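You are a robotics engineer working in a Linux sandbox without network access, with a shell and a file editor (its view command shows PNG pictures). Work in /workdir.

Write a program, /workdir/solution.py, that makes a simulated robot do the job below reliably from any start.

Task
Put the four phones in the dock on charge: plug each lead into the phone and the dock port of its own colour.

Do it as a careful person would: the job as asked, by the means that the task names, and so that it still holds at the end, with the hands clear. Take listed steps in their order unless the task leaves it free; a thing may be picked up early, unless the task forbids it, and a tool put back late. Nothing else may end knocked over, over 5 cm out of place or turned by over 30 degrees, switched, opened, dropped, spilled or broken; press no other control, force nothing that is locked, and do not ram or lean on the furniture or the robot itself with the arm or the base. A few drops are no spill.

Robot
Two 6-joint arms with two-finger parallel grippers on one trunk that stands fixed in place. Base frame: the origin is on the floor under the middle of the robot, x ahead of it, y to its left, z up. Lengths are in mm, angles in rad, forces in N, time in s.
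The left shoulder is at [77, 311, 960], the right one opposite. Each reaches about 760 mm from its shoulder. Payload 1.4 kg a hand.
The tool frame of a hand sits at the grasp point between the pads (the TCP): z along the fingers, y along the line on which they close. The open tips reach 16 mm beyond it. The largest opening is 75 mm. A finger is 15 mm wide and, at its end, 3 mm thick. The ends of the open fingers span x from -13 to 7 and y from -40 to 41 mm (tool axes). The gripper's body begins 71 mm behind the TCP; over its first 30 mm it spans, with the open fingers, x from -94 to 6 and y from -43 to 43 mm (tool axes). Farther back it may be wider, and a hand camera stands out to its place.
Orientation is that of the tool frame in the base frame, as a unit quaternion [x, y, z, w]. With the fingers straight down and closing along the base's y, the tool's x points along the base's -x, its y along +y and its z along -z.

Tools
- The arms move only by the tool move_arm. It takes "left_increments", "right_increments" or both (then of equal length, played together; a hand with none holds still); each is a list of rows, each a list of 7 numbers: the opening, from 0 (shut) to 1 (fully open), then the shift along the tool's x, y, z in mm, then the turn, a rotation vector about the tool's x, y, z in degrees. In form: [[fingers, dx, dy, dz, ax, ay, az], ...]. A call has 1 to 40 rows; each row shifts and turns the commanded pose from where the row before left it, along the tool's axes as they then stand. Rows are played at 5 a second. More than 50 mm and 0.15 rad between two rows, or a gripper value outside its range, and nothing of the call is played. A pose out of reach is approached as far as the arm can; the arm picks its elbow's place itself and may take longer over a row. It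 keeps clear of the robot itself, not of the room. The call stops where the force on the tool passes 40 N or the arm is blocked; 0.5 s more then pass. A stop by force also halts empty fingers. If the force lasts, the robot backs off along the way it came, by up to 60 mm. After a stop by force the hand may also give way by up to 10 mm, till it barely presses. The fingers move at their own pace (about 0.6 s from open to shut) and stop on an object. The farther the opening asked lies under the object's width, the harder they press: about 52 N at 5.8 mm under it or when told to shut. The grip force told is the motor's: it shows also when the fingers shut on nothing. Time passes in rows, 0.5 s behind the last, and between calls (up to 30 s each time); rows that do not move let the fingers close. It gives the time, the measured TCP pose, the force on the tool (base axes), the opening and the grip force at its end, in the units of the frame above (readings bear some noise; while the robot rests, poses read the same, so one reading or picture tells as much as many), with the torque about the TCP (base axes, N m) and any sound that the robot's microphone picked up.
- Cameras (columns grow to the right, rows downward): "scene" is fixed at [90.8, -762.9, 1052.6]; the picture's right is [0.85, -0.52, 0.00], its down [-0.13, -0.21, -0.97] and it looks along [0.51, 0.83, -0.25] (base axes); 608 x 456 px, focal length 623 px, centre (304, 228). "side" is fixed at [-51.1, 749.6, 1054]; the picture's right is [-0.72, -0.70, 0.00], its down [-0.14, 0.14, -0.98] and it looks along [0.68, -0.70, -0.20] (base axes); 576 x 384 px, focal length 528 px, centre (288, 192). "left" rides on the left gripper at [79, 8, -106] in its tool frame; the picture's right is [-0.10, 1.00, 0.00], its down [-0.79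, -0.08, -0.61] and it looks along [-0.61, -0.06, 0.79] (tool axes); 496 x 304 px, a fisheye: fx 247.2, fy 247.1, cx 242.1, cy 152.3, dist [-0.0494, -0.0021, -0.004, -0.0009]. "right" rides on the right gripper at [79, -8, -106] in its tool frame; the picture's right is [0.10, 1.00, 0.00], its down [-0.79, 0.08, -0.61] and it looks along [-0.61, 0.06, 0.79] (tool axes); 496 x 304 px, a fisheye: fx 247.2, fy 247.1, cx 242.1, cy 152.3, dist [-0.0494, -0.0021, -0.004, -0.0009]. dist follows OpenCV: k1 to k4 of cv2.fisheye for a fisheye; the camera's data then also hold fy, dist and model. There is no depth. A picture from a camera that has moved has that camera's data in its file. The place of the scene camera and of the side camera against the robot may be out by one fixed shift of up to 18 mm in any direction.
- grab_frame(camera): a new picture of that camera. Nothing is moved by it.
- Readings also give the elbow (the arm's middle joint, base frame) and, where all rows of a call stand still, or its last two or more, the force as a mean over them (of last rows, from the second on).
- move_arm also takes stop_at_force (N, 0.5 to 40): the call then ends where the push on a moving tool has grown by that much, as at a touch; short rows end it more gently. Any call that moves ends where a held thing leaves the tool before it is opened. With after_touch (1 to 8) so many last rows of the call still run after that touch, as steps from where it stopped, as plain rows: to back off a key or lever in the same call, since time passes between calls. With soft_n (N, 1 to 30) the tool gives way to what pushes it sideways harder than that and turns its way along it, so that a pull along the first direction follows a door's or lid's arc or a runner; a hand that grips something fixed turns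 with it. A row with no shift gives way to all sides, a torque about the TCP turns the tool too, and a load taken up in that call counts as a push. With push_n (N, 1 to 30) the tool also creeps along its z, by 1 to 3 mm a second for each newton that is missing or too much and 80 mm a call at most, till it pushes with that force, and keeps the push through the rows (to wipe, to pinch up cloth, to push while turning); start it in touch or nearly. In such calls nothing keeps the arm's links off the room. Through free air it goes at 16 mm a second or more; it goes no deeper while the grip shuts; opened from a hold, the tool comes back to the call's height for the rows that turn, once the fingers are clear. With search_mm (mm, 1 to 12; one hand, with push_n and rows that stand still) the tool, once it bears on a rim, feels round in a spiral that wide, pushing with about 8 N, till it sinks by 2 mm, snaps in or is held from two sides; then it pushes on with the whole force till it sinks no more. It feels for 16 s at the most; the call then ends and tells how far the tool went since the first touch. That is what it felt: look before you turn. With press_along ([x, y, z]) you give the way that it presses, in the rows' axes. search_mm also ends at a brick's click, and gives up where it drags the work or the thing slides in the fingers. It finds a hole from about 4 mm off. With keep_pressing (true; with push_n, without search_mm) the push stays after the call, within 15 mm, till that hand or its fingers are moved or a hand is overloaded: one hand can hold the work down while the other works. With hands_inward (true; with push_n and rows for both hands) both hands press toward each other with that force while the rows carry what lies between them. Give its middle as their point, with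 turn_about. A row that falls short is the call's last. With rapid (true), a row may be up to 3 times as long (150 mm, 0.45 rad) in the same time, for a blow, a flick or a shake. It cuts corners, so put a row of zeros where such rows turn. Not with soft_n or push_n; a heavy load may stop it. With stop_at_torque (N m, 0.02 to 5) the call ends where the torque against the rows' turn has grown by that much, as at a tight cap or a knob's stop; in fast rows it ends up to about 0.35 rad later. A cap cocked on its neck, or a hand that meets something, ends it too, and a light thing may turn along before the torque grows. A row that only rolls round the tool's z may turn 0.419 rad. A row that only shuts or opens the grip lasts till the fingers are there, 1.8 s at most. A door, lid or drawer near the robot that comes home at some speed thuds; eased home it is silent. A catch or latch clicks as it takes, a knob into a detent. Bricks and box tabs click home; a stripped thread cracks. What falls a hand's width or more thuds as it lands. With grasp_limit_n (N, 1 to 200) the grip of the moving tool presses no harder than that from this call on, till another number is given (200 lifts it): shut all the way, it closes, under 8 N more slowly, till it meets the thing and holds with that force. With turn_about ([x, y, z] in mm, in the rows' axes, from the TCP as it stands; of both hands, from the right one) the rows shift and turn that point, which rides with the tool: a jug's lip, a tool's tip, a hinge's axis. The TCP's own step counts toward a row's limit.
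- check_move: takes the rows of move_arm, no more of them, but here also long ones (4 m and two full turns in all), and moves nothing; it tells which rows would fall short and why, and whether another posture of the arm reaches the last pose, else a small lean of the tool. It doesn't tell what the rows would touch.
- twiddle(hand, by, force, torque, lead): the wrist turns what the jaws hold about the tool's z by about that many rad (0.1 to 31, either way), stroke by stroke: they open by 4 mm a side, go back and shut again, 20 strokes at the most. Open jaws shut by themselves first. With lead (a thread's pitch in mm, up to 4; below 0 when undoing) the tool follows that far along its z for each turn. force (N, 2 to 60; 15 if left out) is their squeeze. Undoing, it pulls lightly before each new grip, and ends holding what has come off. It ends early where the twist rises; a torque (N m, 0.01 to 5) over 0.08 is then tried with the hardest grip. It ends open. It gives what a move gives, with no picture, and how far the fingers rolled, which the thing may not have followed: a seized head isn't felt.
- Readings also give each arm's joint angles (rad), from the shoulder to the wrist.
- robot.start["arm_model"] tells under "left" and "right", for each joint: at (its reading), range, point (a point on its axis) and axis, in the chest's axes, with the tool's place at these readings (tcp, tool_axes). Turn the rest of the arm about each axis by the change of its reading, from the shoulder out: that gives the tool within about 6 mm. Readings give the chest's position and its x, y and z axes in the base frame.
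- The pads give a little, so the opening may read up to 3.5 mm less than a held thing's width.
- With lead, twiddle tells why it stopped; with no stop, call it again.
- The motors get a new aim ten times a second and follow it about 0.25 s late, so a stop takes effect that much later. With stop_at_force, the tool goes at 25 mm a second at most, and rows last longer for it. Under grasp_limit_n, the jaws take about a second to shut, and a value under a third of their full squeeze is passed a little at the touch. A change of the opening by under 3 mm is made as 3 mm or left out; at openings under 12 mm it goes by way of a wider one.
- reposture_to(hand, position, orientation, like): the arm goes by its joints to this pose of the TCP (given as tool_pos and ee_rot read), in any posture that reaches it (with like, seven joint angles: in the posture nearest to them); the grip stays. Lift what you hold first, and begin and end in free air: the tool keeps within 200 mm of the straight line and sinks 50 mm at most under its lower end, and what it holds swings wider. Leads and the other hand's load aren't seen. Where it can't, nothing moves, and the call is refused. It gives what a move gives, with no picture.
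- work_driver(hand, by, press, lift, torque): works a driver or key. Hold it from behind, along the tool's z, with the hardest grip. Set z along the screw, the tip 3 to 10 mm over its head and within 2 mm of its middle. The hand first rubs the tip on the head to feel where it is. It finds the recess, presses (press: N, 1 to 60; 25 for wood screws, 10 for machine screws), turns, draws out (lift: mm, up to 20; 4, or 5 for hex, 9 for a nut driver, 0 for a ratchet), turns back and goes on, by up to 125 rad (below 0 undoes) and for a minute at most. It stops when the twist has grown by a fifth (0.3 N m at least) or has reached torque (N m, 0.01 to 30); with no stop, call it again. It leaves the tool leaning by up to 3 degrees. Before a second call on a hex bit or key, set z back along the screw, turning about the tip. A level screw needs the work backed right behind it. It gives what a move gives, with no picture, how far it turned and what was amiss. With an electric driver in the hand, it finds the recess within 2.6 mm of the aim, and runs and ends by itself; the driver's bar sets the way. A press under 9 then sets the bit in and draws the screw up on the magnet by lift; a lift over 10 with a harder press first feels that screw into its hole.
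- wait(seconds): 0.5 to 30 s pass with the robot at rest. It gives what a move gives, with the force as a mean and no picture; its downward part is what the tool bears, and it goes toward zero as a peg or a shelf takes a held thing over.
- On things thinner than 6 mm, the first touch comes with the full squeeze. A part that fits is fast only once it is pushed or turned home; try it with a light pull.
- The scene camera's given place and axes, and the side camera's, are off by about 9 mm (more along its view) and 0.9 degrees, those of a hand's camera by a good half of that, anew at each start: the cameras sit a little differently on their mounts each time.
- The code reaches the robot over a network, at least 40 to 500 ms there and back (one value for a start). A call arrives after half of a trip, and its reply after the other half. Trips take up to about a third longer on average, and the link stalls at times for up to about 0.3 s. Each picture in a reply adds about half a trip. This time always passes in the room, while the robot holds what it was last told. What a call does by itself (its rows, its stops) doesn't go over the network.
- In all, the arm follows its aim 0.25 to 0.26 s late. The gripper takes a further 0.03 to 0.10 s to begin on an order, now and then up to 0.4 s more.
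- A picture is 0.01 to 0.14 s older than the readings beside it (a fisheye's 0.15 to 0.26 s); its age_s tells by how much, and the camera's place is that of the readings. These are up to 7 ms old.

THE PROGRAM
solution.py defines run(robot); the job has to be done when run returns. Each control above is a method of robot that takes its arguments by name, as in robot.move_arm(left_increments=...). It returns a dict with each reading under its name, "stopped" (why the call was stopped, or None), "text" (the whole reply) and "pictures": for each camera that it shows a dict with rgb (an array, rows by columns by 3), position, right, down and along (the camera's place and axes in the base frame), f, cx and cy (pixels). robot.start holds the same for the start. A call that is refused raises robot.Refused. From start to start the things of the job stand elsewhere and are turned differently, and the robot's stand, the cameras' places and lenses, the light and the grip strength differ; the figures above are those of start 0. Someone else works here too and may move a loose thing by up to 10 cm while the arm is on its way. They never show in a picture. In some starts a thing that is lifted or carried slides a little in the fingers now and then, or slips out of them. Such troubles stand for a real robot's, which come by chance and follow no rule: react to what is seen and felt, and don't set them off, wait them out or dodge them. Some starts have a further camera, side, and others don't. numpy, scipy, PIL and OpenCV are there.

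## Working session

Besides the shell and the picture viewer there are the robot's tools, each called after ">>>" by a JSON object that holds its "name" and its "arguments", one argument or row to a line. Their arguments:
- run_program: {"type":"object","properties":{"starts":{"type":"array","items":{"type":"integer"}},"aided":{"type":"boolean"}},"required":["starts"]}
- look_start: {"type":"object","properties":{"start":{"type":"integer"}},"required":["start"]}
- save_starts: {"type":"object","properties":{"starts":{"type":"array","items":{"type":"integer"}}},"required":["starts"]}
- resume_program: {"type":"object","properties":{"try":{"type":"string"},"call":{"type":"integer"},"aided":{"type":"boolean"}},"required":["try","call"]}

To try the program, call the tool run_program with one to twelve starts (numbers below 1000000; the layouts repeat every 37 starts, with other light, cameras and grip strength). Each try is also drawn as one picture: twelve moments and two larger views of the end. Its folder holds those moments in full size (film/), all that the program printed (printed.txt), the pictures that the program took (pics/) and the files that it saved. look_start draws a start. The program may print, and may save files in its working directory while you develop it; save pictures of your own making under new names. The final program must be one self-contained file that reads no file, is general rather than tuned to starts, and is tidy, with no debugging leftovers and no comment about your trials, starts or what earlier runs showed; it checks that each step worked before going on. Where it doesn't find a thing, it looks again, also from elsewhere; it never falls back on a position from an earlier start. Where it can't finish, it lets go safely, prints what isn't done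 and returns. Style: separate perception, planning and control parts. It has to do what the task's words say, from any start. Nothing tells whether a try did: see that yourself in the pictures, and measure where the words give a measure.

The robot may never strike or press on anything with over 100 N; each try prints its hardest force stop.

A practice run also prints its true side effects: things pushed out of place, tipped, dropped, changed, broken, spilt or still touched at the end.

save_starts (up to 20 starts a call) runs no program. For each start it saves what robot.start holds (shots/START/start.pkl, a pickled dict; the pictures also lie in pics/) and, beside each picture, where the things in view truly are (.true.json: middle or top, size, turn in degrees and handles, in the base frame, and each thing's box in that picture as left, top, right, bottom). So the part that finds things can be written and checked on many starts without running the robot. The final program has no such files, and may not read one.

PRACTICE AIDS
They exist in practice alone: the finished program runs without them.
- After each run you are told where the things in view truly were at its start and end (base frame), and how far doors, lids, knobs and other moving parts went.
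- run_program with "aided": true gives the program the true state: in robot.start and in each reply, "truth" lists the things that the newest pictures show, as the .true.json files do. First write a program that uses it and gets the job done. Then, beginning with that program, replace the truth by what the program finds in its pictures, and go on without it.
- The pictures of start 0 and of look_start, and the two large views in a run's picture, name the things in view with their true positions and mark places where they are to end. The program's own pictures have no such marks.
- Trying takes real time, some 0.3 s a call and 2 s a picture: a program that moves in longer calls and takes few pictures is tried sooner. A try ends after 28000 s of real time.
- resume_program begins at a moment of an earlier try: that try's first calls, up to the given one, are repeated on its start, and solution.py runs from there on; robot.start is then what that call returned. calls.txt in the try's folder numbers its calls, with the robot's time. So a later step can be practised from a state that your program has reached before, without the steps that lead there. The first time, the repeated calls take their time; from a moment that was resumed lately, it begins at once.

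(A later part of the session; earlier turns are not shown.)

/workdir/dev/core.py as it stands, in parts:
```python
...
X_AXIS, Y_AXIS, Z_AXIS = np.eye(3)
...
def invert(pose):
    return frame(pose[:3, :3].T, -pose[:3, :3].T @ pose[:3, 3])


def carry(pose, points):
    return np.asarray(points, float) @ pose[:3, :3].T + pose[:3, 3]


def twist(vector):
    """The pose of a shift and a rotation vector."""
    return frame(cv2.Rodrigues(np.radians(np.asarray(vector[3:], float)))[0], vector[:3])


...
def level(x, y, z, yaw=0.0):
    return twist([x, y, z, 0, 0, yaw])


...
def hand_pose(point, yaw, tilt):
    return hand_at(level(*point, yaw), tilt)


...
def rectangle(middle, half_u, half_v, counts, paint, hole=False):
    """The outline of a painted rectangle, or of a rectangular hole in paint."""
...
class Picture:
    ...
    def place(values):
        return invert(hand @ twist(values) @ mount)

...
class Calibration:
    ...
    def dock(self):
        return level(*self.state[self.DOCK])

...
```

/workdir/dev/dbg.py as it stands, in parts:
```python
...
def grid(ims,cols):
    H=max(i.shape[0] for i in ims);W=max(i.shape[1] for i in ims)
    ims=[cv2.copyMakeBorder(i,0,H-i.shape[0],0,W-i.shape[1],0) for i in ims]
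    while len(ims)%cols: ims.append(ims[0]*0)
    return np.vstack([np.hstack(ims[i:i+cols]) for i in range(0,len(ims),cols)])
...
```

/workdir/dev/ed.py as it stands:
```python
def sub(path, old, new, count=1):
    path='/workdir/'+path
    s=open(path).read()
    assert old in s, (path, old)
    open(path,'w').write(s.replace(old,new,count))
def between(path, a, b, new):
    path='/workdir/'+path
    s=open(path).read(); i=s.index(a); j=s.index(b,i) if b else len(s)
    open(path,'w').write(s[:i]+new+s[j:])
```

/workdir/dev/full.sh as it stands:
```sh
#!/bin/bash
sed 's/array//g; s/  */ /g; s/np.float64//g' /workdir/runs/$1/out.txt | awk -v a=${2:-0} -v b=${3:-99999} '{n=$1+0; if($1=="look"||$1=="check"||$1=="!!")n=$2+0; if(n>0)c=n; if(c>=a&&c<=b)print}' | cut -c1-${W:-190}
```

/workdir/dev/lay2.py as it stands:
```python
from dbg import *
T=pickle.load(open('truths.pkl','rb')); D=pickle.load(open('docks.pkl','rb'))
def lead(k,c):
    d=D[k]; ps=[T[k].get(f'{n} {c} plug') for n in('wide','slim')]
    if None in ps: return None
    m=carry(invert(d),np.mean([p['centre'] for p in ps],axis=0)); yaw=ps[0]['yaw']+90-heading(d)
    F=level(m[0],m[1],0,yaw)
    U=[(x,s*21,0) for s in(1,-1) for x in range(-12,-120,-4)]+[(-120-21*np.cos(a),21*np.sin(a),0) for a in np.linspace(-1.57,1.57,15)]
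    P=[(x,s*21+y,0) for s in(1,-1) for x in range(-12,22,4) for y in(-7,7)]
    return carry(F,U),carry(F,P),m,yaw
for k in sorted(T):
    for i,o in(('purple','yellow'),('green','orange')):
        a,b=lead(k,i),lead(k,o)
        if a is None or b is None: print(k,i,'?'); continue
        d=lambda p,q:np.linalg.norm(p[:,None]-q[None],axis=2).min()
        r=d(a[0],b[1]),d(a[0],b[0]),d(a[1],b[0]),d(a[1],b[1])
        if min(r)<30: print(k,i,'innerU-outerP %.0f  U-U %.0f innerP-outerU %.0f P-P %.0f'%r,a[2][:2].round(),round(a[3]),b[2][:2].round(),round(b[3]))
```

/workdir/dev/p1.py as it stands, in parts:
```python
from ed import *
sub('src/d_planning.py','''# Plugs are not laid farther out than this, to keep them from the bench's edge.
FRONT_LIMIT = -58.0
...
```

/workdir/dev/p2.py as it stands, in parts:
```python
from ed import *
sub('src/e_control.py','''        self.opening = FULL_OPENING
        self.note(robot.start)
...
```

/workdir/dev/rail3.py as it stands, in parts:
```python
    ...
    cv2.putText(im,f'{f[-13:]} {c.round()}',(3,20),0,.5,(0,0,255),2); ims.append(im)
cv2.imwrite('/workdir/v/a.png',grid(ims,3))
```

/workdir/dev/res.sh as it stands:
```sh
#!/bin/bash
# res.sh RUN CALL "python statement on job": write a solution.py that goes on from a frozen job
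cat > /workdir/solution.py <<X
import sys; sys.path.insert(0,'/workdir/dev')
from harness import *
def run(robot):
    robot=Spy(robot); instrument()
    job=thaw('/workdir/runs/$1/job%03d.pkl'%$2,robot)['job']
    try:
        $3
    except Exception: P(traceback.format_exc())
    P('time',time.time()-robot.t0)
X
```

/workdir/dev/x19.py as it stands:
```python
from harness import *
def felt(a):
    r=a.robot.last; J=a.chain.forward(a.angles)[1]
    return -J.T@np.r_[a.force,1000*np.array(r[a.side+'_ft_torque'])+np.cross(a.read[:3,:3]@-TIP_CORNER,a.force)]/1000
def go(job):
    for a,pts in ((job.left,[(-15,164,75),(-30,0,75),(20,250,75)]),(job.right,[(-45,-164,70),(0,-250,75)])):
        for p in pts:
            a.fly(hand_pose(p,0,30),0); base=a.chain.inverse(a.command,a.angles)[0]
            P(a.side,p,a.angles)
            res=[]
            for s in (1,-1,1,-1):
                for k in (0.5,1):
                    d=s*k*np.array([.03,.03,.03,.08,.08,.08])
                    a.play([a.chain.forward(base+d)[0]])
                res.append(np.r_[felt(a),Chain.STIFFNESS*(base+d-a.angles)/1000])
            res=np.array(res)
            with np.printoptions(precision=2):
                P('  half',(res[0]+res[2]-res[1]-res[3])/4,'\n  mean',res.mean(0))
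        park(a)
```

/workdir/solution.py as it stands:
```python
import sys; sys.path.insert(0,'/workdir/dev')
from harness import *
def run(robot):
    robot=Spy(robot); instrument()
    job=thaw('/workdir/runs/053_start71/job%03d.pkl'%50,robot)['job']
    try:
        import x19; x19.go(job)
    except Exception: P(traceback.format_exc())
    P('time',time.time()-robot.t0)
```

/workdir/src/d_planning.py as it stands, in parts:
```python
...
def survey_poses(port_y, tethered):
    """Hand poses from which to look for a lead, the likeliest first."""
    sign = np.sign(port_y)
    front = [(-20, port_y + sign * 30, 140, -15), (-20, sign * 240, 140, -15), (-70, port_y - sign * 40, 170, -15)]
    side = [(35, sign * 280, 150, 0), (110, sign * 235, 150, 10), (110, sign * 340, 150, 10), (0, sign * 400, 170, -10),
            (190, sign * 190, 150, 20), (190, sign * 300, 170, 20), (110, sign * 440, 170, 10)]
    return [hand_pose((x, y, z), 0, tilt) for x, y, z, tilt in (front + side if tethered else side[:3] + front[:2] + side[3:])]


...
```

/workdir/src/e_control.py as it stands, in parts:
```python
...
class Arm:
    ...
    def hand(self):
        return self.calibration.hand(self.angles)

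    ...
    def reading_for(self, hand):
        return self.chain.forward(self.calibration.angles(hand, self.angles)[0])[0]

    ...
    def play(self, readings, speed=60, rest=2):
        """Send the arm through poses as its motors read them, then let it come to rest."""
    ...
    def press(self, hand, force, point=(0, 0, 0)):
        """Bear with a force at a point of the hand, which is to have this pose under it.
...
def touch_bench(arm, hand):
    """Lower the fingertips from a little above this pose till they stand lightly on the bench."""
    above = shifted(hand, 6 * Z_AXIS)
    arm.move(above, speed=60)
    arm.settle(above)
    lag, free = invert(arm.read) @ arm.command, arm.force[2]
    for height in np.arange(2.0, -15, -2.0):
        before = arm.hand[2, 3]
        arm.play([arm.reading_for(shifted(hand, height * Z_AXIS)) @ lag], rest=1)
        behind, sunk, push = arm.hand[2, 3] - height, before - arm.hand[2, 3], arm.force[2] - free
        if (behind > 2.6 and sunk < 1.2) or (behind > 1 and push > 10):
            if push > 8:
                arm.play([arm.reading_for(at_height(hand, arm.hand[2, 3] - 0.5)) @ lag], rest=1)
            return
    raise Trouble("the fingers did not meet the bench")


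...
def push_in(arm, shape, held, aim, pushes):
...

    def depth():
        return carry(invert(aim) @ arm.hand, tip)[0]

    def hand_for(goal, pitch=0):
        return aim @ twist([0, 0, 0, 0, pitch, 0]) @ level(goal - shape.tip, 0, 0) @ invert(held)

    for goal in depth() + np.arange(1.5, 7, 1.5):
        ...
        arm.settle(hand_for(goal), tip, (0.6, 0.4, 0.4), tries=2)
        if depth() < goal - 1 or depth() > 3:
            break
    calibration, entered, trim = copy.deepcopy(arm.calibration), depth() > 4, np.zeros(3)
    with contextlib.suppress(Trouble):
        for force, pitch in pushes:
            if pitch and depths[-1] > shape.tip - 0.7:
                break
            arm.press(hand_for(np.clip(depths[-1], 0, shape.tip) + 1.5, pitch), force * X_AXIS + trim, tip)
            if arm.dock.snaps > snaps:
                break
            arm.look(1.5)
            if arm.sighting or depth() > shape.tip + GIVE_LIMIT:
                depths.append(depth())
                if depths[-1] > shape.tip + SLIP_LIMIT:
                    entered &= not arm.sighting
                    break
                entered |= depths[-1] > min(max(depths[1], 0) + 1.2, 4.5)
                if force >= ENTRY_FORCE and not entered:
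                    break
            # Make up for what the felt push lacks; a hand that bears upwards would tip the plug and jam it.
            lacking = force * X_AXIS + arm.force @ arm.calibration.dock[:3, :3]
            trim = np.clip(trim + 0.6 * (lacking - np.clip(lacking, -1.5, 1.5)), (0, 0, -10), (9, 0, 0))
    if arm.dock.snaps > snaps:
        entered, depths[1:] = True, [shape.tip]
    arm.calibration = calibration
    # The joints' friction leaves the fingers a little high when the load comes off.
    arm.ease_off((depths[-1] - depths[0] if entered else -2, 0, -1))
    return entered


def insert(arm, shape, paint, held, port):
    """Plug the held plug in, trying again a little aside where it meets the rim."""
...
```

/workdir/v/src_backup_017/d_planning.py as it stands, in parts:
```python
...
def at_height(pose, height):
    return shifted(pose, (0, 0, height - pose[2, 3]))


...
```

>>> {"name": "resume_program", "arguments": {
  "try": "053_start65",
  "call": 50
}}

```text
start 65: the program ran to its end; ended at 192 s after 49 calls; force stops 0; side effects: none; picture: runs/057_start65/film.png
truly, at the start (base frame, mm): yellow lead middle [320.0, 437.0, 723.0]; wide yellow plug middle [408.0, 446.0, 724.0], turned -98.0 degrees; slim yellow plug middle [402.0, 404.0, 725.0], turned -98.0 degrees; purple lead middle [413.0, 392.0, 722.0]; wide purple plug middle [500.0, 400.0, 724.0], turned -99.0 degrees; slim purple plug middle [494.0, 359.0, 724.0], turned -99.0 degrees; green lead middle [371.0, -162.0, 722.0]; wide green plug middle [452.0, -128.0, 724.0], turned -81.0 degrees; slim green plug middle [459.0, -169.0, 724.0], turned -81.0 degrees; orange lead middle [392.0, -263.0, 722.0]; wide orange plug middle [474.0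, -230.0, 724.0], turned -82.0 degrees; slim orange plug middle [480.0, -271.0, 724.0], turned -82.0 degrees; yellow phone middle [447.0, 231.0, 771.0], turned -89.0 degrees; purple phone middle [448.0, 149.0, 771.0], turned -89.0 degrees; green phone middle [449.0, 67.0, 771.0], turned -89.0 degrees; charging dock middle [452.0, 108.0, 748.0], turned -89.0 degrees
truly, at the end (base frame, mm): yellow lead middle [320.0, 437.0, 723.0]; wide yellow plug middle [408.0, 446.0, 724.0], turned -98.0 degrees; slim yellow plug middle [402.0, 404.0, 725.0], turned -98.0 degrees; purple lead middle [413.0, 392.0, 722.0]; wide purple plug middle [500.0, 400.0, 724.0], turned -99.0 degrees; slim purple plug middle [494.0, 359.0, 724.0], turned -99.0 degrees; green lead middle [371.0, -162.0, 722.0]; wide green plug middle [452.0, -128.0, 724.0], turned -81.0 degrees; slim green plug middle [459.0, -169.0, 724.0], turned -81.0 degrees; orange lead middle [392.0, -263.0, 722.0]; wide orange plug middle [474.0, -230.0, 724.0], turned -82.0 degrees; slim orange plug middle [480.0, -271.0, 724.0], turned -82.0 degrees; yellow phone middle [447.0, 231.0, 771.0], turned -89.0 degrees; curing lamp key middle [595.0, 390.0, 784.0], slid to -0.0 (shut 0.0, open 2.0); ultraviolet curing lamp middle [595.0, 430.0, 752.0], turned -90.0 degrees; microfibre cloth middle [596.0, -227.0, 723.0], its own corners [[665.0, -294.0, 723.0], [661.0, -164.0, 725.0], [531.0, -163.0, 723.0], [535.0, -292.0, 723.0]], 100% lying open
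truly, parts that move: curing lamp key slides from 0 (shut) to 2 (open) mm: -0 at the start, -0 to -0 on the way, -0 at the end
```

```bash
cd /workdir; cat runs/057_start65/out.txt; sed -i 's/(100,250,70)/(20,250,75)/; s/(100,-250,70)/(0,-250,75)/' dev/x19.py;  bash dev/res.sh 053_start71 50 "import x19; x19.go(job)"
```

```text
left (-15, 164, 75) [0.1 0.1 2.5 0.  1.6 0.1]
  half [ 0.26  0.02 -0.27 -0.19 -0.14  0.06 -0.55  0.5   0.13  0.02  0.02  0.02] 
  mean [-0.03 -0.1  -0.31 -0.18 -0.   -0.   -0.69 -0.11 -1.79  0.1  -0.03 -0.03]
left (-30, 0, 75) [0.7 0.3 2.3 0.2 1.9 0.6]
  half [ 0.15  0.33  0.37  0.17 -0.08  0.02  0.27  0.86 -0.37  0.04  0.05  0.04] 
  mean [-0.2  -0.12  0.02  0.04  0.1  -0.03 -0.19 -0.83  1.01 -0.05  0.   -0.01]
left (100, 250, 70) [-0.2  0.5  2.   0.1  1.5 -0.1]
  half [ 0.1   0.06 -0.35 -0.26 -0.03  0.02  0.32  0.7  -0.03  0.01  0.04  0.02] 
  mean [-0.05 -0.08 -0.14 -0.09 -0.   -0.   -0.56 -0.46  0.78 -0.03 -0.02  0.01]
right (-45, -164, 70) [0.8 0.4 2.2 0.2 1.9 0.7]
  half [-0.02  0.16  0.2   0.1   0.01 -0.01  0.3   0.11  0.54 -0.01  0.04  0.03] 
  mean [-0.   -0.02  0.16  0.13  0.01 -0.04  0.16 -0.39  0.24  0.03  0.   -0.01]
right (100, -250, 70) [0.4 0.6 1.8 0.2 1.8 0.3]
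  half [ 0.19  0.18 -0.11 -0.12 -0.07  0.04  0.81  0.22  0.82 -0.    0.05  0.02] 
  mean [ 0.07 -0.13 -0.19 -0.1  -0.03  0.   -0.25 -0.57 -0.71  0.04  0.01 -0.01]
time 30.15030288696289
```

>>> {"name": "resume_program", "arguments": {
  "try": "053_start71",
  "call": 50
}}

```text
start 71: the program ran to its end; ended at 168 s after 49 calls; force stops 0; side effects: none; picture: runs/058_start71/film.png
truly, at the start (base frame, mm): yellow lead middle [542.0, 348.0, 722.0]; wide yellow plug middle [617.0, 395.0, 724.0], turned -72.0 degrees; slim yellow plug middle [630.0, 356.0, 724.0], turned -71.0 degrees; purple lead middle [468.0, 264.0, 722.0]; wide purple plug middle [554.0, 282.0, 724.0], turned -91.0 degrees; slim purple plug middle [553.0, 240.0, 724.0], turned -91.0 degrees; green lead middle [542.0, -240.0, 722.0]; wide green plug middle [629.0, -228.0, 724.0], turned -96.0 degrees; slim green plug middle [625.0, -269.0, 724.0], turned -96.0 degrees; orange lead middle [503.0, -335.0, 722.0]; wide orange plug middle [589.0, -355.0, 724.0], turned -117.0 degrees; slim orange plug middle [571.0, -392.0, 724.0], turned -117.0 degrees
truly, at the end (base frame, mm): yellow lead middle [542.0, 348.0, 722.0]; wide yellow plug middle [617.0, 395.0, 724.0], turned -72.0 degrees; slim yellow plug middle [630.0, 356.0, 724.0], turned -71.0 degrees; purple lead middle [468.0, 264.0, 722.0]; wide purple plug middle [554.0, 282.0, 724.0], turned -91.0 degrees; slim purple plug middle [553.0, 240.0, 724.0], turned -91.0 degrees; green lead middle [542.0, -240.0, 722.0]; wide green plug middle [629.0, -228.0, 724.0], turned -96.0 degrees; slim green plug middle [625.0, -269.0, 724.0], turned -96.0 degrees; orange lead middle [503.0, -335.0, 722.0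]; wide orange plug middle [589.0, -355.0, 724.0], turned -117.0 degrees; slim orange plug middle [571.0, -392.0, 724.0], turned -117.0 degrees; curing lamp key middle [745.0, 290.0, 784.0], slid to -0.0 (shut 0.0, open 2.0); ultraviolet curing lamp middle [745.0, 330.0, 752.0], turned -90.0 degrees; yellow phone middle [605.0, 128.0, 771.0], turned -99.0 degrees; green circuit board middle [725.0, 180.0, 721.0], turned 85.0 degrees
truly, parts that move: curing lamp key slides from 0 (shut) to 2 (open) mm: -0 at the start, -0 to -0 on the way, -0 at the end
```

```bash
cd /workdir; cat runs/058_start71/out.txt
```

```text
left (-15, 164, 75) [0.3 0.7 1.7 0.3 1.6 0.1]
  half [ 0.1   0.02 -0.2  -0.17 -0.01  0.03  0.9  -0.01  0.58  0.01  0.07  0.03] 
  mean [-0.2  -0.24 -0.64 -0.42  0.07 -0.02  0.35 -0.07 -0.19  0.01  0.02  0.03]
left (-30, 0, 75) [0.6 0.8 1.4 0.4 1.8 0.4]
  half [ 0.13  0.33 -0.05 -0.17 -0.05  0.04  0.19  0.6   0.09  0.04  0.03  0.01] 
  mean [ 0.12 -0.14 -0.05 -0.   -0.04  0.02  0.61 -0.83  0.24  0.03  0.04  0.05]
left (20, 250, 75) [ 0.1  0.8  1.4  0.4  1.5 -0.1]
  half [-0.06  0.21 -0.08 -0.14  0.03  0.    0.03  0.58 -0.06  0.04  0.01  0.03] 
  mean [ 0.09 -0.02  0.06  0.05 -0.05  0.03  0.49 -1.43  2.09 -0.04  0.04  0.03]
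right (-45, -164, 70) [0.4 0.5 1.9 0.3 1.8 0.5]
  half [ 0.29 -0.02 -0.38 -0.27 -0.12  0.09 -0.21  0.35  0.15  0.02  0.01  0.01] 
  mean [ 0.16 -0.3  -0.53 -0.29 -0.06  0.03  0.6   0.   -1.38  0.03  0.01  0.01]
right (0, -250, 75) [0.2 0.5 1.9 0.2 1.7 0.3]
  half [ 0.02  0.35 -0.13 -0.2  -0.02  0.03  0.06  0.05  0.51  0.02  0.04  0.03] 
  mean [ 0.02 -0.1  -0.06 -0.03 -0.01  0.01  0.17 -1.02 -0.28  0.05 -0.    0.02]
time 32.50603890419006
```

```bash
cd /workdir; sed -n '102,116p;134,172p' runs/055_start65/out.txt | sed 's/array//g; s/  */ /g' | cut -c1-210
```

```text
 401 in hand [0.1 0.2 0. ] (([-36., 122., 32.]), 0, 89)
 408 lined up [-2.7 -0. 0.5 -0. 0.1 0.2] (219, 0.88) [-2.7 0.2 4.7] (([-22., 122., 51.]), 0, 89)
 410 tip~ [-2.1 0.3 -0.3] F [-6.5 0.8 14.7]
 412 tip~ [-1.6 0.5 -0.6] F [-12.6 0.9 18.1]
PRESS left 413 F [6. 0. 0.] felt [-13.2 1.8 11.5] 
 goal-q0 [ 1.1 4.4 -3.3 -10.5 4.1 0.9] q-q0 [ -0.5 0.3 -2.3 -11.9 4.9 -2.6] rep-q [-0.1 -1.6 0.9 -1.6 -0.5 0.5] lag [ -3.6 6.3 5. -32.4 -3.7 2.8] 
 K(aim-q-lag) [-0. 0.1 -2.9 -1.4 0.3 0. ] felt tq [-0.4 1.2 -2.9 -1.9 0.1 0. ] q [ 0.3 0.2 2.5 -0.1 1.7 0.2]
 414 tip [ 0.2 -0.1 0.7 -0.3 -0. 0.1] F [-13.2 1.8 11.5] (([-19., 122., 51.]), 0, 90)
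 415 heard: snap
PRESS left 415 F [10. 0. 0.] felt [-9.4 1.2 1.4] 
 goal-q0 [-1.5 7.5 -6. -0.7 0.8 3.5] q-q0 [ -2.4 6.7 -2.8 -24.3 2.9 1.7] rep-q [-0.6 -1.3 0.7 0.7 -0.4 0.8] lag [ -3.6 6.3 5. -32.4 -3.7 2.8] 
 K(aim-q-lag) [-0.5 -1.6 -5.3 -2. 0.4 0. ] felt tq [-0.3 -1.5 -4. -2.3 0.2 0.1] q [ 0.3 0.2 2.5 -0.1 1.7 0.2]
 416 pushed True [-10.1 -0.4 18.6] (([-14., 122., 51.]), 0, 90)
428 seated slim yellow -0.9 (0.68, 0.68) {'wide': (([-12., 261., 4.]), 34, 90), 'slim': (([-14., 122., 51.]), 0, 90)}
frozen job428 at call 428
 454 in hand [-0.1 -0.2 0. ] (([-39., 206., 21.]), 0, 90)
 461 lined up [-1.4 -0.1 -0.2 0.1 0. -0.2] (104, 0.84) [-0.2 0.6 0.6] (([-27., 164., 22.]), 1, 90)
 463 tip~ [ 0.6 0.7 -0.6] F [-0.8 0.7 0.7]
 465 tip~ [ 1.1 -0.5 -0.3] F [-1.5 0.5 0.4]
 467 tip~ [ 2.2 0.5 -1. ] F [-2.6 -0.4 2.5]
 469 tip~ [ 3. -0.5 -0.5] F [ 1.4 0.4 -1.2]
PRESS left 470 F [6. 0. 0.] felt [-0.4 0.4 -6.4] 
 goal-q0 [ 0.2 -0.4 8.4 -18.8 3.2 -0.1] q-q0 [ 3.2 -4.7 7.5 -14.8 8.1 7. ] rep-q [-1.9 -0. 2.4 -2.6 -2.6 -0.4] lag [-0.9 -4.9 1.9 -8.6 -1.6 5.8] 
 K(aim-q-lag) [-1. -0. -2.5 -1.5 0.1 -0.1] felt tq [ 0. -2.1 -1.7 -0.9 0. 0. ] q [ 0.1 0.3 2.6 -0.3 1.6 0.1]
 471 tip [ 3.4 -1.1 -0.8 -0.1 0.2 -0.1] F [-0.4 0.4 -6.4] (([-23., 163., 22.]), 1, 90)
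PRESS left 472 F [12.5 0. -2.9] felt [-6.8 -0.4 -5.9] 
 goal-q0 [-3.8 -0.5 -3.1 0.7 -0.2 -3.2] q-q0 [ -0.5 1.9 -10. 8.7 5.5 -1.9] rep-q [-1.4 -1.9 2.4 -2.3 -1.2 -0.5] lag [-0.9 -4.9 1.9 -8.6 -1.6 5.8] 
 K(aim-q-lag) [-1.4 -2.5 -3.1 -2.8 0.2 -0. ] felt tq [-0.3 -3.4 -4.6 -2.4 0.2 0. ] q [ 0.1 0.3 2.6 -0.3 1.6 0.1]
 473 tip [ 3.6 -0.8 -0.8 -0.1 0.5 0.3] F [-6.8 -0.4 -5.9] (([-23., 164., 23.]), 1, 90)
PRESS left 474 F [16.5 0. -5.6] felt [-9.9 -1.6 -7.9] 
 goal-q0 [ -6.3 -0.6 3.9 -13. -5.6 -1.7] q-q0 [-6.9 4.5 -3.6 -8.1 -9. 1.6] rep-q [ 0.5 -0.4 0. 0.8 0.9 -0.1] lag [-0.9 -4.9 1.9 -8.6 -1.6 5.8] 
 K(aim-q-lag) [-0.4 -3.4 -4.2 -3.4 0.3 -0. ] felt tq [-0.7 -4.5 -6.2 -3.1 0.4 -0.1] q [ 0.1 0.3 2.6 -0.3 1.6 0.1]
 475 tip [ 5.3 -0.7 -1. 0.1 0.4 -0.2] F [-9.9 -1.6 -7.9] (([-21., 164., 22.]), 1, 90)
PRESS left 476 F [19.4 0. -9.4] felt [-12.3 -1.9 -8.6] 
 goal-q0 [-1.4 -1.5 1.3 -7.3 1.6 -5.1] q-q0 [-4.3 2. -9.6 9.7 -5.7 -0.7] rep-q [-0.2 0.6 1.7 -1.9 -2.4 -1.4] lag [-0.9 -4.9 1.9 -8.6 -1.6 5.8] 
 K(aim-q-lag) [ 0.2 -2.4 -3.7 -3.8 0.4 -0.1] felt tq [-0.9 -5.2 -7.5 -3.8 0.6 -0.1] q [ 0.1 0.3 2.6 -0.3 1.6 0.1]
 477 tip [ 6.5 -0.8 -1. 0.1 0.6 -0.5] F [-12.3 -1.9 -8.6] (([-20., 163., 22.]), 1, 90)
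PRESS left 478 F [ 22.1 0. -10. ] felt [-14.7 0.6 -5.1] 
 goal-q0 [ 2.8 -1.2 4.6 -13.9 9.1 -4.4] q-q0 [ 2.3 1.6 -1.5 -4.3 2.9 -0.6] rep-q [-0.5 1. 1.1 -1.6 -0.4 -0.8] lag [-0.9 -4.9 1.9 -8.6 -1.6 5.8] 
 K(aim-q-lag) [-0.6 -2.6 -6.2 -4.3 0.5 -0.1] felt tq [-0.3 -4.8 -8. -4.1 0.3 0. ] q [ 0.1 0.3 2.6 -0.3 1.6 0.1]
 479 tip [ 7.4 -0.9 -1.1 0.1 0.5 -0.3] F [-14.7 0.6 -5.1] (([-19., 164., 22.]), 1, 90)
PRESS left 480 F [ 24.6 0. -10. ] felt [-15.1 -0.4 -11. ] 
 goal-q0 [ -0. -2. 3.3 -10.5 5. -4.7] q-q0 [ 0.6 -0.3 -1.1 -2.5 0.1 -1.6] rep-q [-1.1 1.2 -1.8 2.9 -0.5 0.8] lag [-0.9 -4.9 1.9 -8.6 -1.6 5.8] 
 K(aim-q-lag) [-1. -2.7 -7.9 -4.9 0.5 -0. ] felt tq [-0.6 -6.5 -9.3 -4.7 0.4 -0. ] q [ 0.1 0.3 2.6 -0.3 1.6 0.1]
 481 tip [ 8.4 -1.3 -1.1 -0.1 0.5 -0.3] F [-15.1 -0.4 -11. ] (([-19., 164., 22.]), 1, 90)
PRESS left 482 F [ 28.1 0. -10. ] felt [ -1.7 1. -25.4] 
 goal-q0 [-1.1 -2. 2.8 -9.4 5.2 -2.9] q-q0 [ -4.3 10.1 -17.5 -59.4 28.6 -6.1] rep-q [-0.7 0.2 0.8 1.3 -1.1 -0.1] lag [-0.9 -4.9 1.9 -8.6 -1.6 5.8] 
 K(aim-q-lag) [-0.1 -6.6 -4.7 -4.8 0.3 0. ] felt tq [ 0.2 -8.9 -7.1 -3.8 0.2 0.1] q [ 0.1 0.3 2.6 -0.4 1.6 0.1]
 look 483 left [ -1. 167. 25. 1. -34. 1.] [0. 0. 0. 0. 0. 0.] None
 483 tip [29.5 3.8 8.1 0.9 -3.7 0.8] F [ -1.7 1. -25.4] (([-17., 162., 27.]), 5, 86)
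 484 heard: snap
 484 pushed True [-10.7 0.8 18.5] (([-14., 163., 23.]), 3, 87)
 look 496 left [-24. 157. 116. 2. 15. 1.] [14. -6.5 3.6 0.5 -0.1 -2.3] (137, 0.77)
496 seated wide yellow -0.3 (0.65, 0.92) {'wide': (([-14., 164., 23.]), 3, 88), 'slim': (([-13., 123., 51.]), 0, 91)}
```

```bash
cd /workdir; for d in runs/036* runs/041* runs/053*; do f=$d/out.txt; n=${d##*start}; echo "$(basename $d) L$((n%37)) $(grep FINISHED $f | cut -d' ' -f2,4) pop $(grep -c 'heard.*pop' $f) tr $(grep -c 'TROUBLE' $f) put $(grep -c 'put down' $f) rake $(grep -c raked $f) stop $(grep -c '!!' $f)"; done | column -c 200; cat dev/lay3.py | head -50; ls shots | wc -l
```

```text
exec(open('lay2.py').read().split('for k in sorted')[0])
for k in sorted(T):
    for c in ('purple','green','yellow','orange'):
        a=lead(k,c)
        if a is None: continue
        def depth(p): return np.minimum(np.minimum(185-np.abs(p[:,1]),p[:,0]),144-p[:,0])
        du,dp=depth(a[0]),depth(a[1])
        if max(du.max(),dp.max())>-8:
            i=du.argmax(); print(k,c,'cord depth %.0f at'%du.max(),a[0][i,:2].round(),'n inside',(du>0).sum(),'plug depth %.0f'%dp.max(),'mid',a[2][:2].round(),round(a[3]),[ (n[0],t['centre'][2]) for n,t in T[k].items() if 'phone' in n and t['centre'][2]>760])
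37bash: column: command not found
```

```bash
cd /workdir; for d in runs/036* runs/041* runs/053*; do f=$d/out.txt; n=${d##*start}; echo "s$n L$((n%37)) $(grep FINISHED $f | cut -d' ' -f2,4) pop$(grep -c 'heard.*pop' $f) tr$(grep -c 'TROUBLE' $f) put$(grep -c 'put down' $f) rake$(grep -c raked $f) stop$(grep -c '!!' $f)"; done | paste - - -; cat dev/lay2.py
```

```text
s37 L0 8 590 pop0 tr0 put1 rake0 stop0	s38 L1 8 575 pop0 tr0 put1 rake0 stop0	s40 L3 8 641 pop0 tr0 put3 rake0 stop0
s41 L4 8 759 pop0 tr0 put0 rake0 stop2	s42 L5 8 673 pop0 tr0 put2 rake0 stop0	s43 L6 8 586 pop0 tr0 put0 rake0 stop0
s44 L7 8 632 pop0 tr2 put0 rake1 stop0	s45 L8 8 585 pop0 tr0 put0 rake0 stop0	s46 L9 8 609 pop0 tr1 put0 rake0 stop2
s47 L10 8 653 pop0 tr0 put1 rake0 stop0	s48 L11 8 590 pop0 tr0 put0 rake0 stop0	s49 L12 8 610 pop0 tr0 put1 rake0 stop0
s51 L14 8 1314 pop0 tr6 put6 rake0 stop1	s53 L16 8 610 pop0 tr0 put1 rake0 stop0	s54 L17 8 592 pop0 tr0 put0 rake0 stop0
s55 L18 8 623 pop0 tr0 put2 rake0 stop0	s56 L19 8 585 pop0 tr0 put0 rake0 stop1	s57 L20 6 715 pop1 tr1 put1 rake1 stop0
s58 L21 8 615 pop0 tr0 put1 rake0 stop0	s59 L22 6 1146 pop1 tr5 put5 rake1 stop1	s60 L23 8 692 pop0 tr0 put2 rake0 stop0
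s61 L24 8 657 pop0 tr0 put3 rake0 stop0	s62 L25 6 675 pop0 tr2 put2 rake0 stop0	s63 L26 8 608 pop0 tr0 put2 rake0 stop0
s64 L27 8 578 pop0 tr0 put0 rake0 stop0	s65 L28 8 1046 pop1 tr6 put4 rake0 stop2	s66 L29 8 761 pop0 tr2 put3 rake0 stop0
s67 L30 8 576 pop0 tr0 put1 rake0 stop0	s68 L31 8 613 pop0 tr0 put1 rake0 stop0	s69 L32 8 624 pop0 tr0 put1 rake0 stop0
s70 L33 8 597 pop0 tr0 put1 rake0 stop0	s71 L34 8 587 pop0 tr0 put0 rake0 stop0	s72 L35 8 590 pop0 tr0 put1 rake0 stop0
s73 L36 8 726 pop0 tr0 put2 rake0 stop0	s94 L20 8 593 pop0 tr0 put1 rake0 stop0	s99 L25 6 558 pop0 tr0 put0 rake0 stop0
from dbg import *
T=pickle.load(open('truths.pkl','rb')); D=pickle.load(open('docks.pkl','rb'))
def lead(k,c):
    d=D[k]; ps=[T[k].get(f'{n} {c} plug') for n in('wide','slim')]
    if None in ps: return None
    m=carry(invert(d),np.mean([p['centre'] for p in ps],axis=0)); yaw=ps[0]['yaw']+90-heading(d)
    F=level(m[0],m[1],0,yaw)
    U=[(x,s*21,0) for s in(1,-1) for x in range(-12,-120,-4)]+[(-120-21*np.cos(a),21*np.sin(a),0) for a in np.linspace(-1.57,1.57,15)]
    P=[(x,s*21+y,0) for s in(1,-1) for x in range(-12,22,4) for y in(-7,7)]
    return carry(F,U),carry(F,P),m,yaw
for k in sorted(T):
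    for i,o in(('purple','yellow'),('green','orange')):
        a,b=lead(k,i),lead(k,o)
        if a is None or b is None: print(k,i,'?'); continue
        d=lambda p,q:np.linalg.norm(p[:,None]-q[None],axis=2).min()
        r=d(a[0],b[1]),d(a[0],b[0]),d(a[1],b[0]),d(a[1],b[1])
        if min(r)<30: print(k,i,'innerU-outerP %.0f  U-U %.0f innerP-outerU %.0f P-P %.0f'%r,a[2][:2].round(),round(a[3]),b[2][:2].round(),round(b[3]))
```

```bash
cd /workdir/dev; python3 lay2.py; cat > lay4.py <<'E'
exec(open('lay2.py').read().split('for k in sorted')[0])
COL={'yellow':(0,200,230),'purple':(200,60,150),'green':(60,170,40),'orange':(20,110,240)}
ims=[]
for k in sorted(T):
    for i,o,s in(('purple','yellow',1),('green','orange',-1)):
        a,b=lead(k,i),lead(k,o)
        if a is None or b is None: continue
        d=lambda p,q:np.linalg.norm(p[:,None]-q[None],axis=2).min()
        if min(d(a[0],b[1]),d(a[0],b[0]),d(a[1],b[0]),d(a[1],b[1]))>22: continue
        im=np.full((260,230,3),255,np.uint8); px=lambda p:(int((s*p[1]-140)*.7),int((260-p[0])*.58))
        px=lambda p:(int((s*p[1]-130)*.62),int((280-p[0])*.62))
        cv2.rectangle(im,px((0,0)),px((144,s*185)),(150,150,150),-1)
        for c,l in((i,a),(o,b)):
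            for p in l[0]: cv2.circle(im,px(p),1,COL[c],-1)
            for p in l[1]: cv2.circle(im,px(p),2,COL[c],-1)
        cv2.putText(im,f'{k}',(190,20),0,.6,(0,0,0),2); cv2.rectangle(im,(0,0),(229,259),(0,0,0),1); ims.append(im)
cv2.imwrite('/workdir/v/a.png',grid(ims,7)); print(len(ims))
E
python3 lay4.py
```

```text
2 purple innerU-outerP 2  U-U 1 innerP-outerU 107 P-P 74 [174. 260.] -31 [ 71. 307.] -15
2 green innerU-outerP 87  U-U 6 innerP-outerU 1 P-P 54 [  12. -271.] -9 [ 107. -308.] -43
3 green innerU-outerP 27  U-U 58 innerP-outerU 158 P-P 126 [ 140. -238.] 8 [   2. -334.] 32
4 purple innerU-outerP 2  U-U 1 innerP-outerU 77 P-P 46 [115. 271.] 12 [ 18. 303.] 39
4 green innerU-outerP 29  U-U 40 innerP-outerU 77 P-P 44 [ 132. -241.] 12 [  83. -333.] 20
5 green innerU-outerP 0  U-U 1 innerP-outerU 76 P-P 43 [ 213. -224.] 14 [ 136. -252.] 1
6 green innerU-outerP 99  U-U 2 innerP-outerU 3 P-P 66 [  36. -254.] -3 [ 142. -243.] 15
8 purple innerU-outerP 20  U-U 9 innerP-outerU 89 P-P 63 [109. 269.] -13 [ 28. 361.] 18
8 green innerU-outerP 1  U-U 2 innerP-outerU 85 P-P 59 [ 227. -220.] 25 [ 148. -299.] -24
9 purple innerU-outerP 104  U-U 30 innerP-outerU 40 P-P 82 [ 26. 242.] -16 [106. 360.] 16
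10 green innerU-outerP 48  U-U 42 innerP-outerU 36 P-P 30 [  74. -233.] 0 [ 103. -319.] -1
11 purple innerU-outerP 27  U-U 35 innerP-outerU 34 P-P 20 [ 64. 274.] -17 [ 69. 353.] -19
11 green innerU-outerP 86  U-U 12 innerP-outerU 39 P-P 70 [  -7. -245.] 22 [  58. -356.] -16
13 purple innerU-outerP 82  U-U 6 innerP-outerU 30 P-P 63 [ 57. 245.] 4 [ 75. 365.] 40
14 purple innerU-outerP 43  U-U 18 innerP-outerU 69 P-P 56 [140. 308.] 5 [ 67. 397.] 32
16 green innerU-outerP 140  U-U 61 innerP-outerU 28 P-P 107 [  72. -251.] -13 [ 230. -239.] 33
17 purple innerU-outerP 3  U-U 1 innerP-outerU 84 P-P 52 [170. 259.] -33 [122. 355.] -11
18 purple innerU-outerP 40  U-U 27 innerP-outerU 47 P-P 38 [ 88. 252.] -17 [ 85. 348.] -4
19 purple innerU-outerP 111  U-U 30 innerP-outerU 23 P-P 78 [  8. 260.] 6 [106. 346.] 8
19 green innerU-outerP 27  U-U 19 innerP-outerU 109 P-P 87 [ 144. -239.] 19 [  54. -352.] -20
20 purple innerU-outerP 1  U-U 1 innerP-outerU 86 P-P 61 [154. 293.] -12 [ 52. 319.] 35
23 purple innerU-outerP 5  U-U 26 innerP-outerU 96 P-P 63 [137. 247.] -2 [ 50. 309.] -31
24 purple innerU-outerP 17  U-U 24 innerP-outerU 91 P-P 58 [118. 253.] 10 [ 18. 303.] 12
25 purple innerU-outerP 32  U-U 43 innerP-outerU 57 P-P 28 [ 70. 265.] -9 [ 41. 353.] -16
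25 green innerU-outerP 36  U-U 18 innerP-outerU 68 P-P 49 [  30. -255.] -3 [ -41. -339.] -26
26 purple innerU-outerP 55  U-U 0 innerP-outerU 45 P-P 48 [ 26. 253.] -6 [ 13. 361.] 35
26 green innerU-outerP 19  U-U 21 innerP-outerU 106 P-P 76 [ 173. -232.] 14 [  80. -328.] -8
27 purple innerU-outerP 5  U-U 35 innerP-outerU 144 P-P 112 [118. 266.] 8 [-30. 302.] -10
28 purple innerU-outerP 4  U-U 1 innerP-outerU 98 P-P 66 [122. 271.] -10 [ 31. 318.] -9
31 purple innerU-outerP 40  U-U 1 innerP-outerU 23 P-P 30 [119. 272.] -11 [132. 359.] 24
31 green innerU-outerP 62  U-U 28 innerP-outerU 35 P-P 39 [  62. -252.] -7 [  87. -351.] -19
32 purple innerU-outerP 29  U-U 47 innerP-outerU 43 P-P 20 [169. 228.] -7 [172. 310.] -33
32 green innerU-outerP 59  U-U 25 innerP-outerU 23 P-P 29 [  49. -273.] -5 [  92. -355.] -10
35 purple innerU-outerP 59  U-U 15 innerP-outerU 41 P-P 47 [ 68. 252.] 4 [ 71. 358.] 28
35 green innerU-outerP 28  U-U 14 innerP-outerU 65 P-P 41 [ 123. -233.] 10 [  71. -323.] -10
36 purple innerU-outerP 42  U-U 29 innerP-outerU 81 P-P 60 [167. 234.] 6 [ 80. 319.] 28
36 green innerU-outerP 5  U-U 2 innerP-outerU 63 P-P 31 [ 215. -248.] -10 [ 150. -250.] -6
26
```

View /workdir/v/a.png

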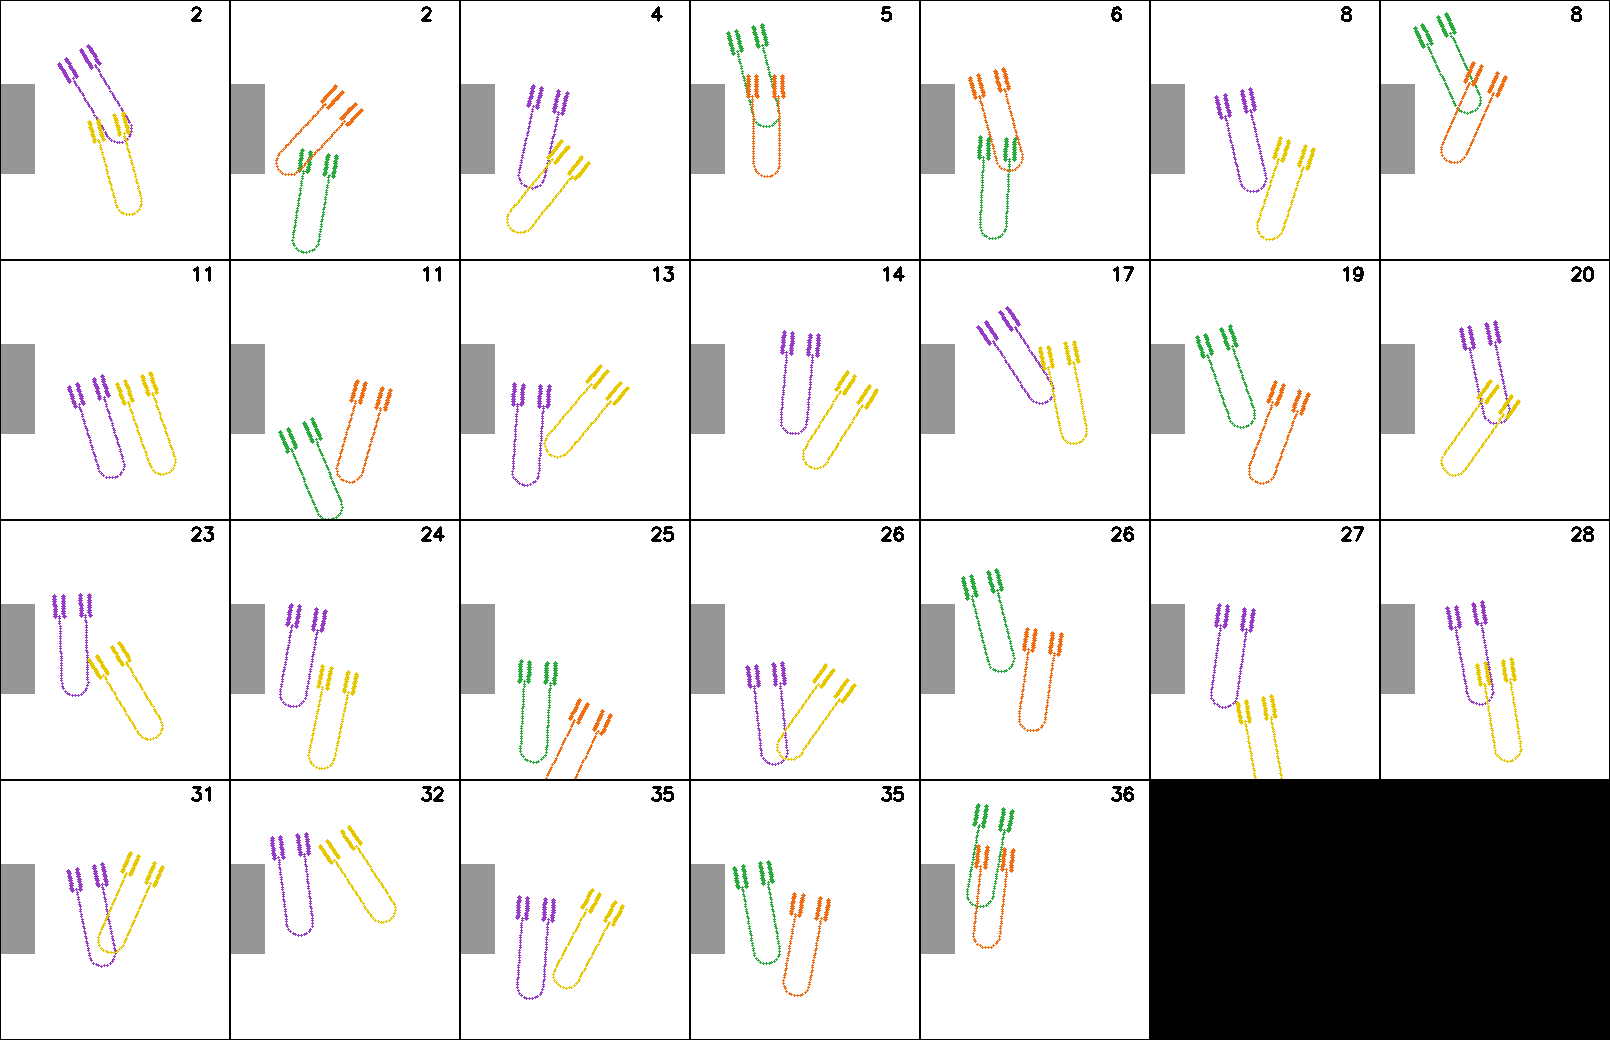

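```bash
cd /workdir; python3 - <<'E'
import sys; sys.path.insert(0,'dev')
from ed import *
sub('src/e_control.py','''            if push > 8:
                arm.play([arm.reading_for(at_height(hand, arm.hand[2, 3] - 0.5)) @ lag], rest=1)
            return
''','''            for relief in arm.hand[2, 3] + np.array([-1.0, 0.0, 1.0]):
                if arm.force[2] - free > 8 and relief > height:
                    arm.play([arm.reading_for(at_height(hand, relief)) @ lag], rest=1)
            return
''')
sub('src/e_control.py','''    def depth():
        return carry(invert(aim) @ arm.hand, tip)[0]

    def hand_for(goal, pitch=0):
        return aim @ twist([0, 0, 0, 0, pitch, 0]) @ level(goal - shape.tip, 0, 0) @ invert(held)
''','''    def place():
        return carry(invert(aim) @ arm.hand, tip)

    def depth():
        return place()[0]

    def hand_for(goal, pitch=0, aside=(0, 0)):
        return aim @ twist([0, *aside, 0, pitch, 0]) @ level(goal - shape.tip, 0, 0) @ invert(held)
''')
sub('src/e_control.py','''            arm.press(hand_for(np.clip(depths[-1], 0, shape.tip) + 1.5, pitch), force * X_AXIS + trim, tip)
''','''            # The port guides the plug: the hand follows it rather than bear against its sides.
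            aside, push = np.clip(place()[1:], (-1.5, -2.5), (1.5, 0.5)), np.array([force, 0, -2.0 * entered])
            arm.press(hand_for(np.clip(depths[-1], 0, shape.tip) + 1.5, pitch, aside), push + trim, tip)
''')
sub('src/e_control.py','''            lacking = force * X_AXIS + arm.force @ arm.calibration.dock[:3, :3]
            trim = np.clip(trim + 0.6 * (lacking - np.clip(lacking, -1.5, 1.5)), (0, 0, -10), (9, 0, 0))
''','''            lacking = push + arm.force @ arm.calibration.dock[:3, :3]
            trim = np.clip(trim + 0.6 * (lacking - np.clip(lacking, -1.5, 1.5)), (0, 0, -18), (9, 0, 0))
''')
sub('src/d_planning.py','''    return [hand_pose((x, y, z), 0, tilt) for x, y, z, tilt in (front + side if tethered else side[:3] + front[:2] + side[3:])]
''','''    near = [(-100, sign * 300, 150, 0), (-120, port_y, 150, 0), (-90, sign * 430, 170, 0)]
    views = front + side + near[:2] if tethered else side[:3] + front[:2] + near[:1] + side[3:] + near[1:]
    return [hand_pose((x, y, z), 0, tilt) for x, y, z, tilt in views]
''')
E
bash dev/build.sh; bash dev/res.sh 053_start65 50 "job.connect(0)"
```

```text
(no output)
```

>>> {"name": "resume_program", "arguments": {
  "try": "053_start65",
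  "call": 50,
  "aided": true
}}

```text
start 65: the program ran to its end; ended at 262 s after 130 calls; force stops 0; side effects: none; picture: runs/059_start65/film.png
truly, at the start (base frame, mm): yellow lead middle [320.0, 437.0, 723.0]; wide yellow plug middle [408.0, 446.0, 724.0], turned -98.0 degrees; slim yellow plug middle [402.0, 404.0, 725.0], turned -98.0 degrees; purple lead middle [413.0, 392.0, 722.0]; wide purple plug middle [500.0, 400.0, 724.0], turned -99.0 degrees; slim purple plug middle [494.0, 359.0, 724.0], turned -99.0 degrees; green lead middle [371.0, -162.0, 722.0]; wide green plug middle [452.0, -128.0, 724.0], turned -81.0 degrees; slim green plug middle [459.0, -169.0, 724.0], turned -81.0 degrees; orange lead middle [392.0, -263.0, 722.0]; wide orange plug middle [474.0, -230.0, 724.0], turned -82.0 degrees; slim orange plug middle [480.0, -271.0, 724.0], turned -82.0 degrees; yellow phone middle [447.0, 231.0, 771.0], turned -89.0 degrees; purple phone middle [448.0, 149.0, 771.0], turned -89.0 degrees; green phone middle [449.0, 67.0, 771.0], turned -89.0 degrees; charging dock middle [452.0, 108.0, 748.0], turned -89.0 degrees
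truly, at the end (base frame, mm): yellow lead middle [281.0, 250.0, 746.0]; wide yellow plug middle [365.0, 271.0, 743.0], turned -89.0 degrees; slim yellow plug middle [366.0, 230.0, 771.0], turned -89.0 degrees; purple lead middle [366.0, 320.0, 723.0]; wide purple plug middle [466.0, 333.0, 724.0], turned -94.0 degrees; slim purple plug middle [435.0, 300.0, 724.0], turned -84.0 degrees; green lead middle [371.0, -162.0, 722.0]; wide green plug middle [452.0, -128.0, 724.0], turned -81.0 degrees; slim green plug middle [459.0, -169.0, 724.0], turned -81.0 degrees; orange lead middle [392.0, -263.0, 722.0]; wide orange plug middle [474.0, -230.0, 724.0], turned -82.0 degrees; slim orange plug middle [480.0, -271.0, 724.0], turned -82.0 degrees; yellow phone middle [448.0, 231.0, 771.0], turned -89.0 degrees; purple phone middle [449.0, 150.0, 771.0], turned -89.0 degrees; charging dock middle [452.0, 108.0, 748.0], turned -89.0 degrees; green phone middle [449.0, 66.0, 771.0], turned -89.0 degrees
truly, parts that move: curing lamp key slides from 0 (shut) to 2 (open) mm: -0 at the start, -0 to -0 on the way, -0 at the end
```

```bash
cd /workdir; r=$(ls runs | tail -1); echo $r; W=150 bash dev/full.sh $r | grep -v "check\|plugs\|plan\|frozen"
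```

```text
059_start65
== connect 0 t 0
50 takers llllrrrr
 54 grip [ 21. 297. 0. -8. -30. 0.] 22.0
 64 touch [ 19.2 297. 0.9 -9. -29.9 -0.3] aim [ 19.4 297. ] [-1.4 -0.4 9.5]
66 picked slim w 11.7 [ 0.3 -1. -0. ] (0.79, 0.79)
 68 carry [([ 40., 295., 22.]), ([ 40., 295., 22.]), ([-36., 250., 22.]), ([-36., 123., 22.]), ([-21., 123., 22.]), ([-21., 123., 33.])]
75 hold [ 67.4 -85.7 47.7 0.1 -9. -0.8] [-2.6 -2. 27. ]
 76 in hand [-0.1 -0.2 0. ] (([-34., 125., 32.]), 0, 88)
 81 lined up [-2.5 0.2 0. 0.2 0. 0. ] (228, 0.86) [-0.7 0.1 1.4] (([-23., 124., 51.]), 0, 88)
 83 tip~ [-1.1 -0.8 -0.2] F [ 0.4 0.1 -0.9]
 85 tip~ [-0.7 -0.2 0. ] F [-3.7 0.6 5.4]
 87 tip [ 1.5 -0.1 0.6 -0.2 -0.1 0.1] F [-5.2 -0.4 0.3] (([-19., 124., 52.]), 0, 88)
 89 tip [ 2. 0. 1.2 -0. 0. -0. ] F [-5.5 -1.1 -2.6] (([-18., 124., 52.]), 0, 88)
 91 tip [ 3.9 0.2 0.7 -0.1 0.2 -0.3] F [-14.6 -0.8 -2.6] (([-16., 124., 52.]), 0, 88)
 92 heard: snap
 93 pushed True [-3.3 1.4 5.7] (([-13., 123., 52.]), 0, 88)
105 seated slim yellow -0.8 (0.95, 0.95) {'wide': (([-20., 307., 4.]), 47, 90), 'slim': (([-13., 123., 51.]), 0, 90)}
 113 grip [-27. 300. 0. 51. -30. -0.] 30.0
 look 115 left [-28. 297. 28. 51. -30. 0.] [0. 0. 0. 0. 0. 0.] None
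 121 touch [-27.7 300.1 1.7 47.2 -30.2 -0.2] aim [-27.6 299.3] [-2.4 -2.4 5.9]
 look 122 left [-28. 300. 2. 47. -30. -0.] [0. 0. 0. 0. 0. 0.] None
123 picked wide w 14.9 [ 0.8 -1.1 0.2] (1.0, 1.0)
 124 carry [([-10., 318., 22.]), ([-23., 205., 22.]), ([-23., 205., 22.])]
132 hold [ 65.8 -3.1 49.2 46.1 -20.3 -0.4] [-0.1 -0.6 24.8]
 133 in hand [-0.2 -0.3 0. ] (([-34., 209., 22.]), 1, 89)
 148 lined up [-2. 0.1 -0.2 -0. -0.1 -0.3] (115, 0.84) [ 0.3 -0.1 -1.2] (([-25., 166., 22.]), 0, 89)
 150 tip~ [-1.2 0.1 0. ] F [ 1.5 -0.1 -1. ]
 152 tip~ [ 0.8 -0.7 -0.4] F [-4.7 0.7 5.4]
 154 tip~ [ 0.8 0.3 -0.5] F [-1.9 -1. 4.8]
 156 tip [ 3.1 -0.7 -0.2 -0.1 -0.3 -0.1] F [-3.6 0.8 -0.3] (([-20., 165., 22.]), 0, 89)
 158 tip [ 4.4 -1.2 -0.5 -0.1 0.2 -0.1] F [-9.2 0.2 -4.9] (([-19., 165., 22.]), 0, 89)
 160 tip [ 5.2 -1.4 -0.5 -0. -0.1 -0.1] F [-10.6 -0.2 -3.4] (([-19., 165., 22.]), 0, 89)
 162 tip [ 6.9 -1.6 -0.7 0.2 -0.2 -0.1] F [-10.6 0.1 1.3] (([-17., 165., 22.]), 1, 89)
 164 tip [ 7.8 -1.6 -0.6 0.2 -0.2 -0.1] F [-17.7 -0.7 -1.4] (([-17., 165., 22.]), 1, 89)
 166 tip [ 9.7 -1.7 -0.6 0.3 0.2 -0.1] F [-12.7 -0.2 -8.9] (([-14., 165., 23.]), 1, 88)
 167 heard: snap
 168 pushed True [-6.4 0.8 14.7] (([-12., 164., 23.]), 0, 87)
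180 seated wide yellow -0.0 (0.96, 0.96) {'wide': (([-12., 164., 23.]), 0, 87), 'slim': (([-12., 123., 51.]), 0, 91)}
time 146.85004115104675
```

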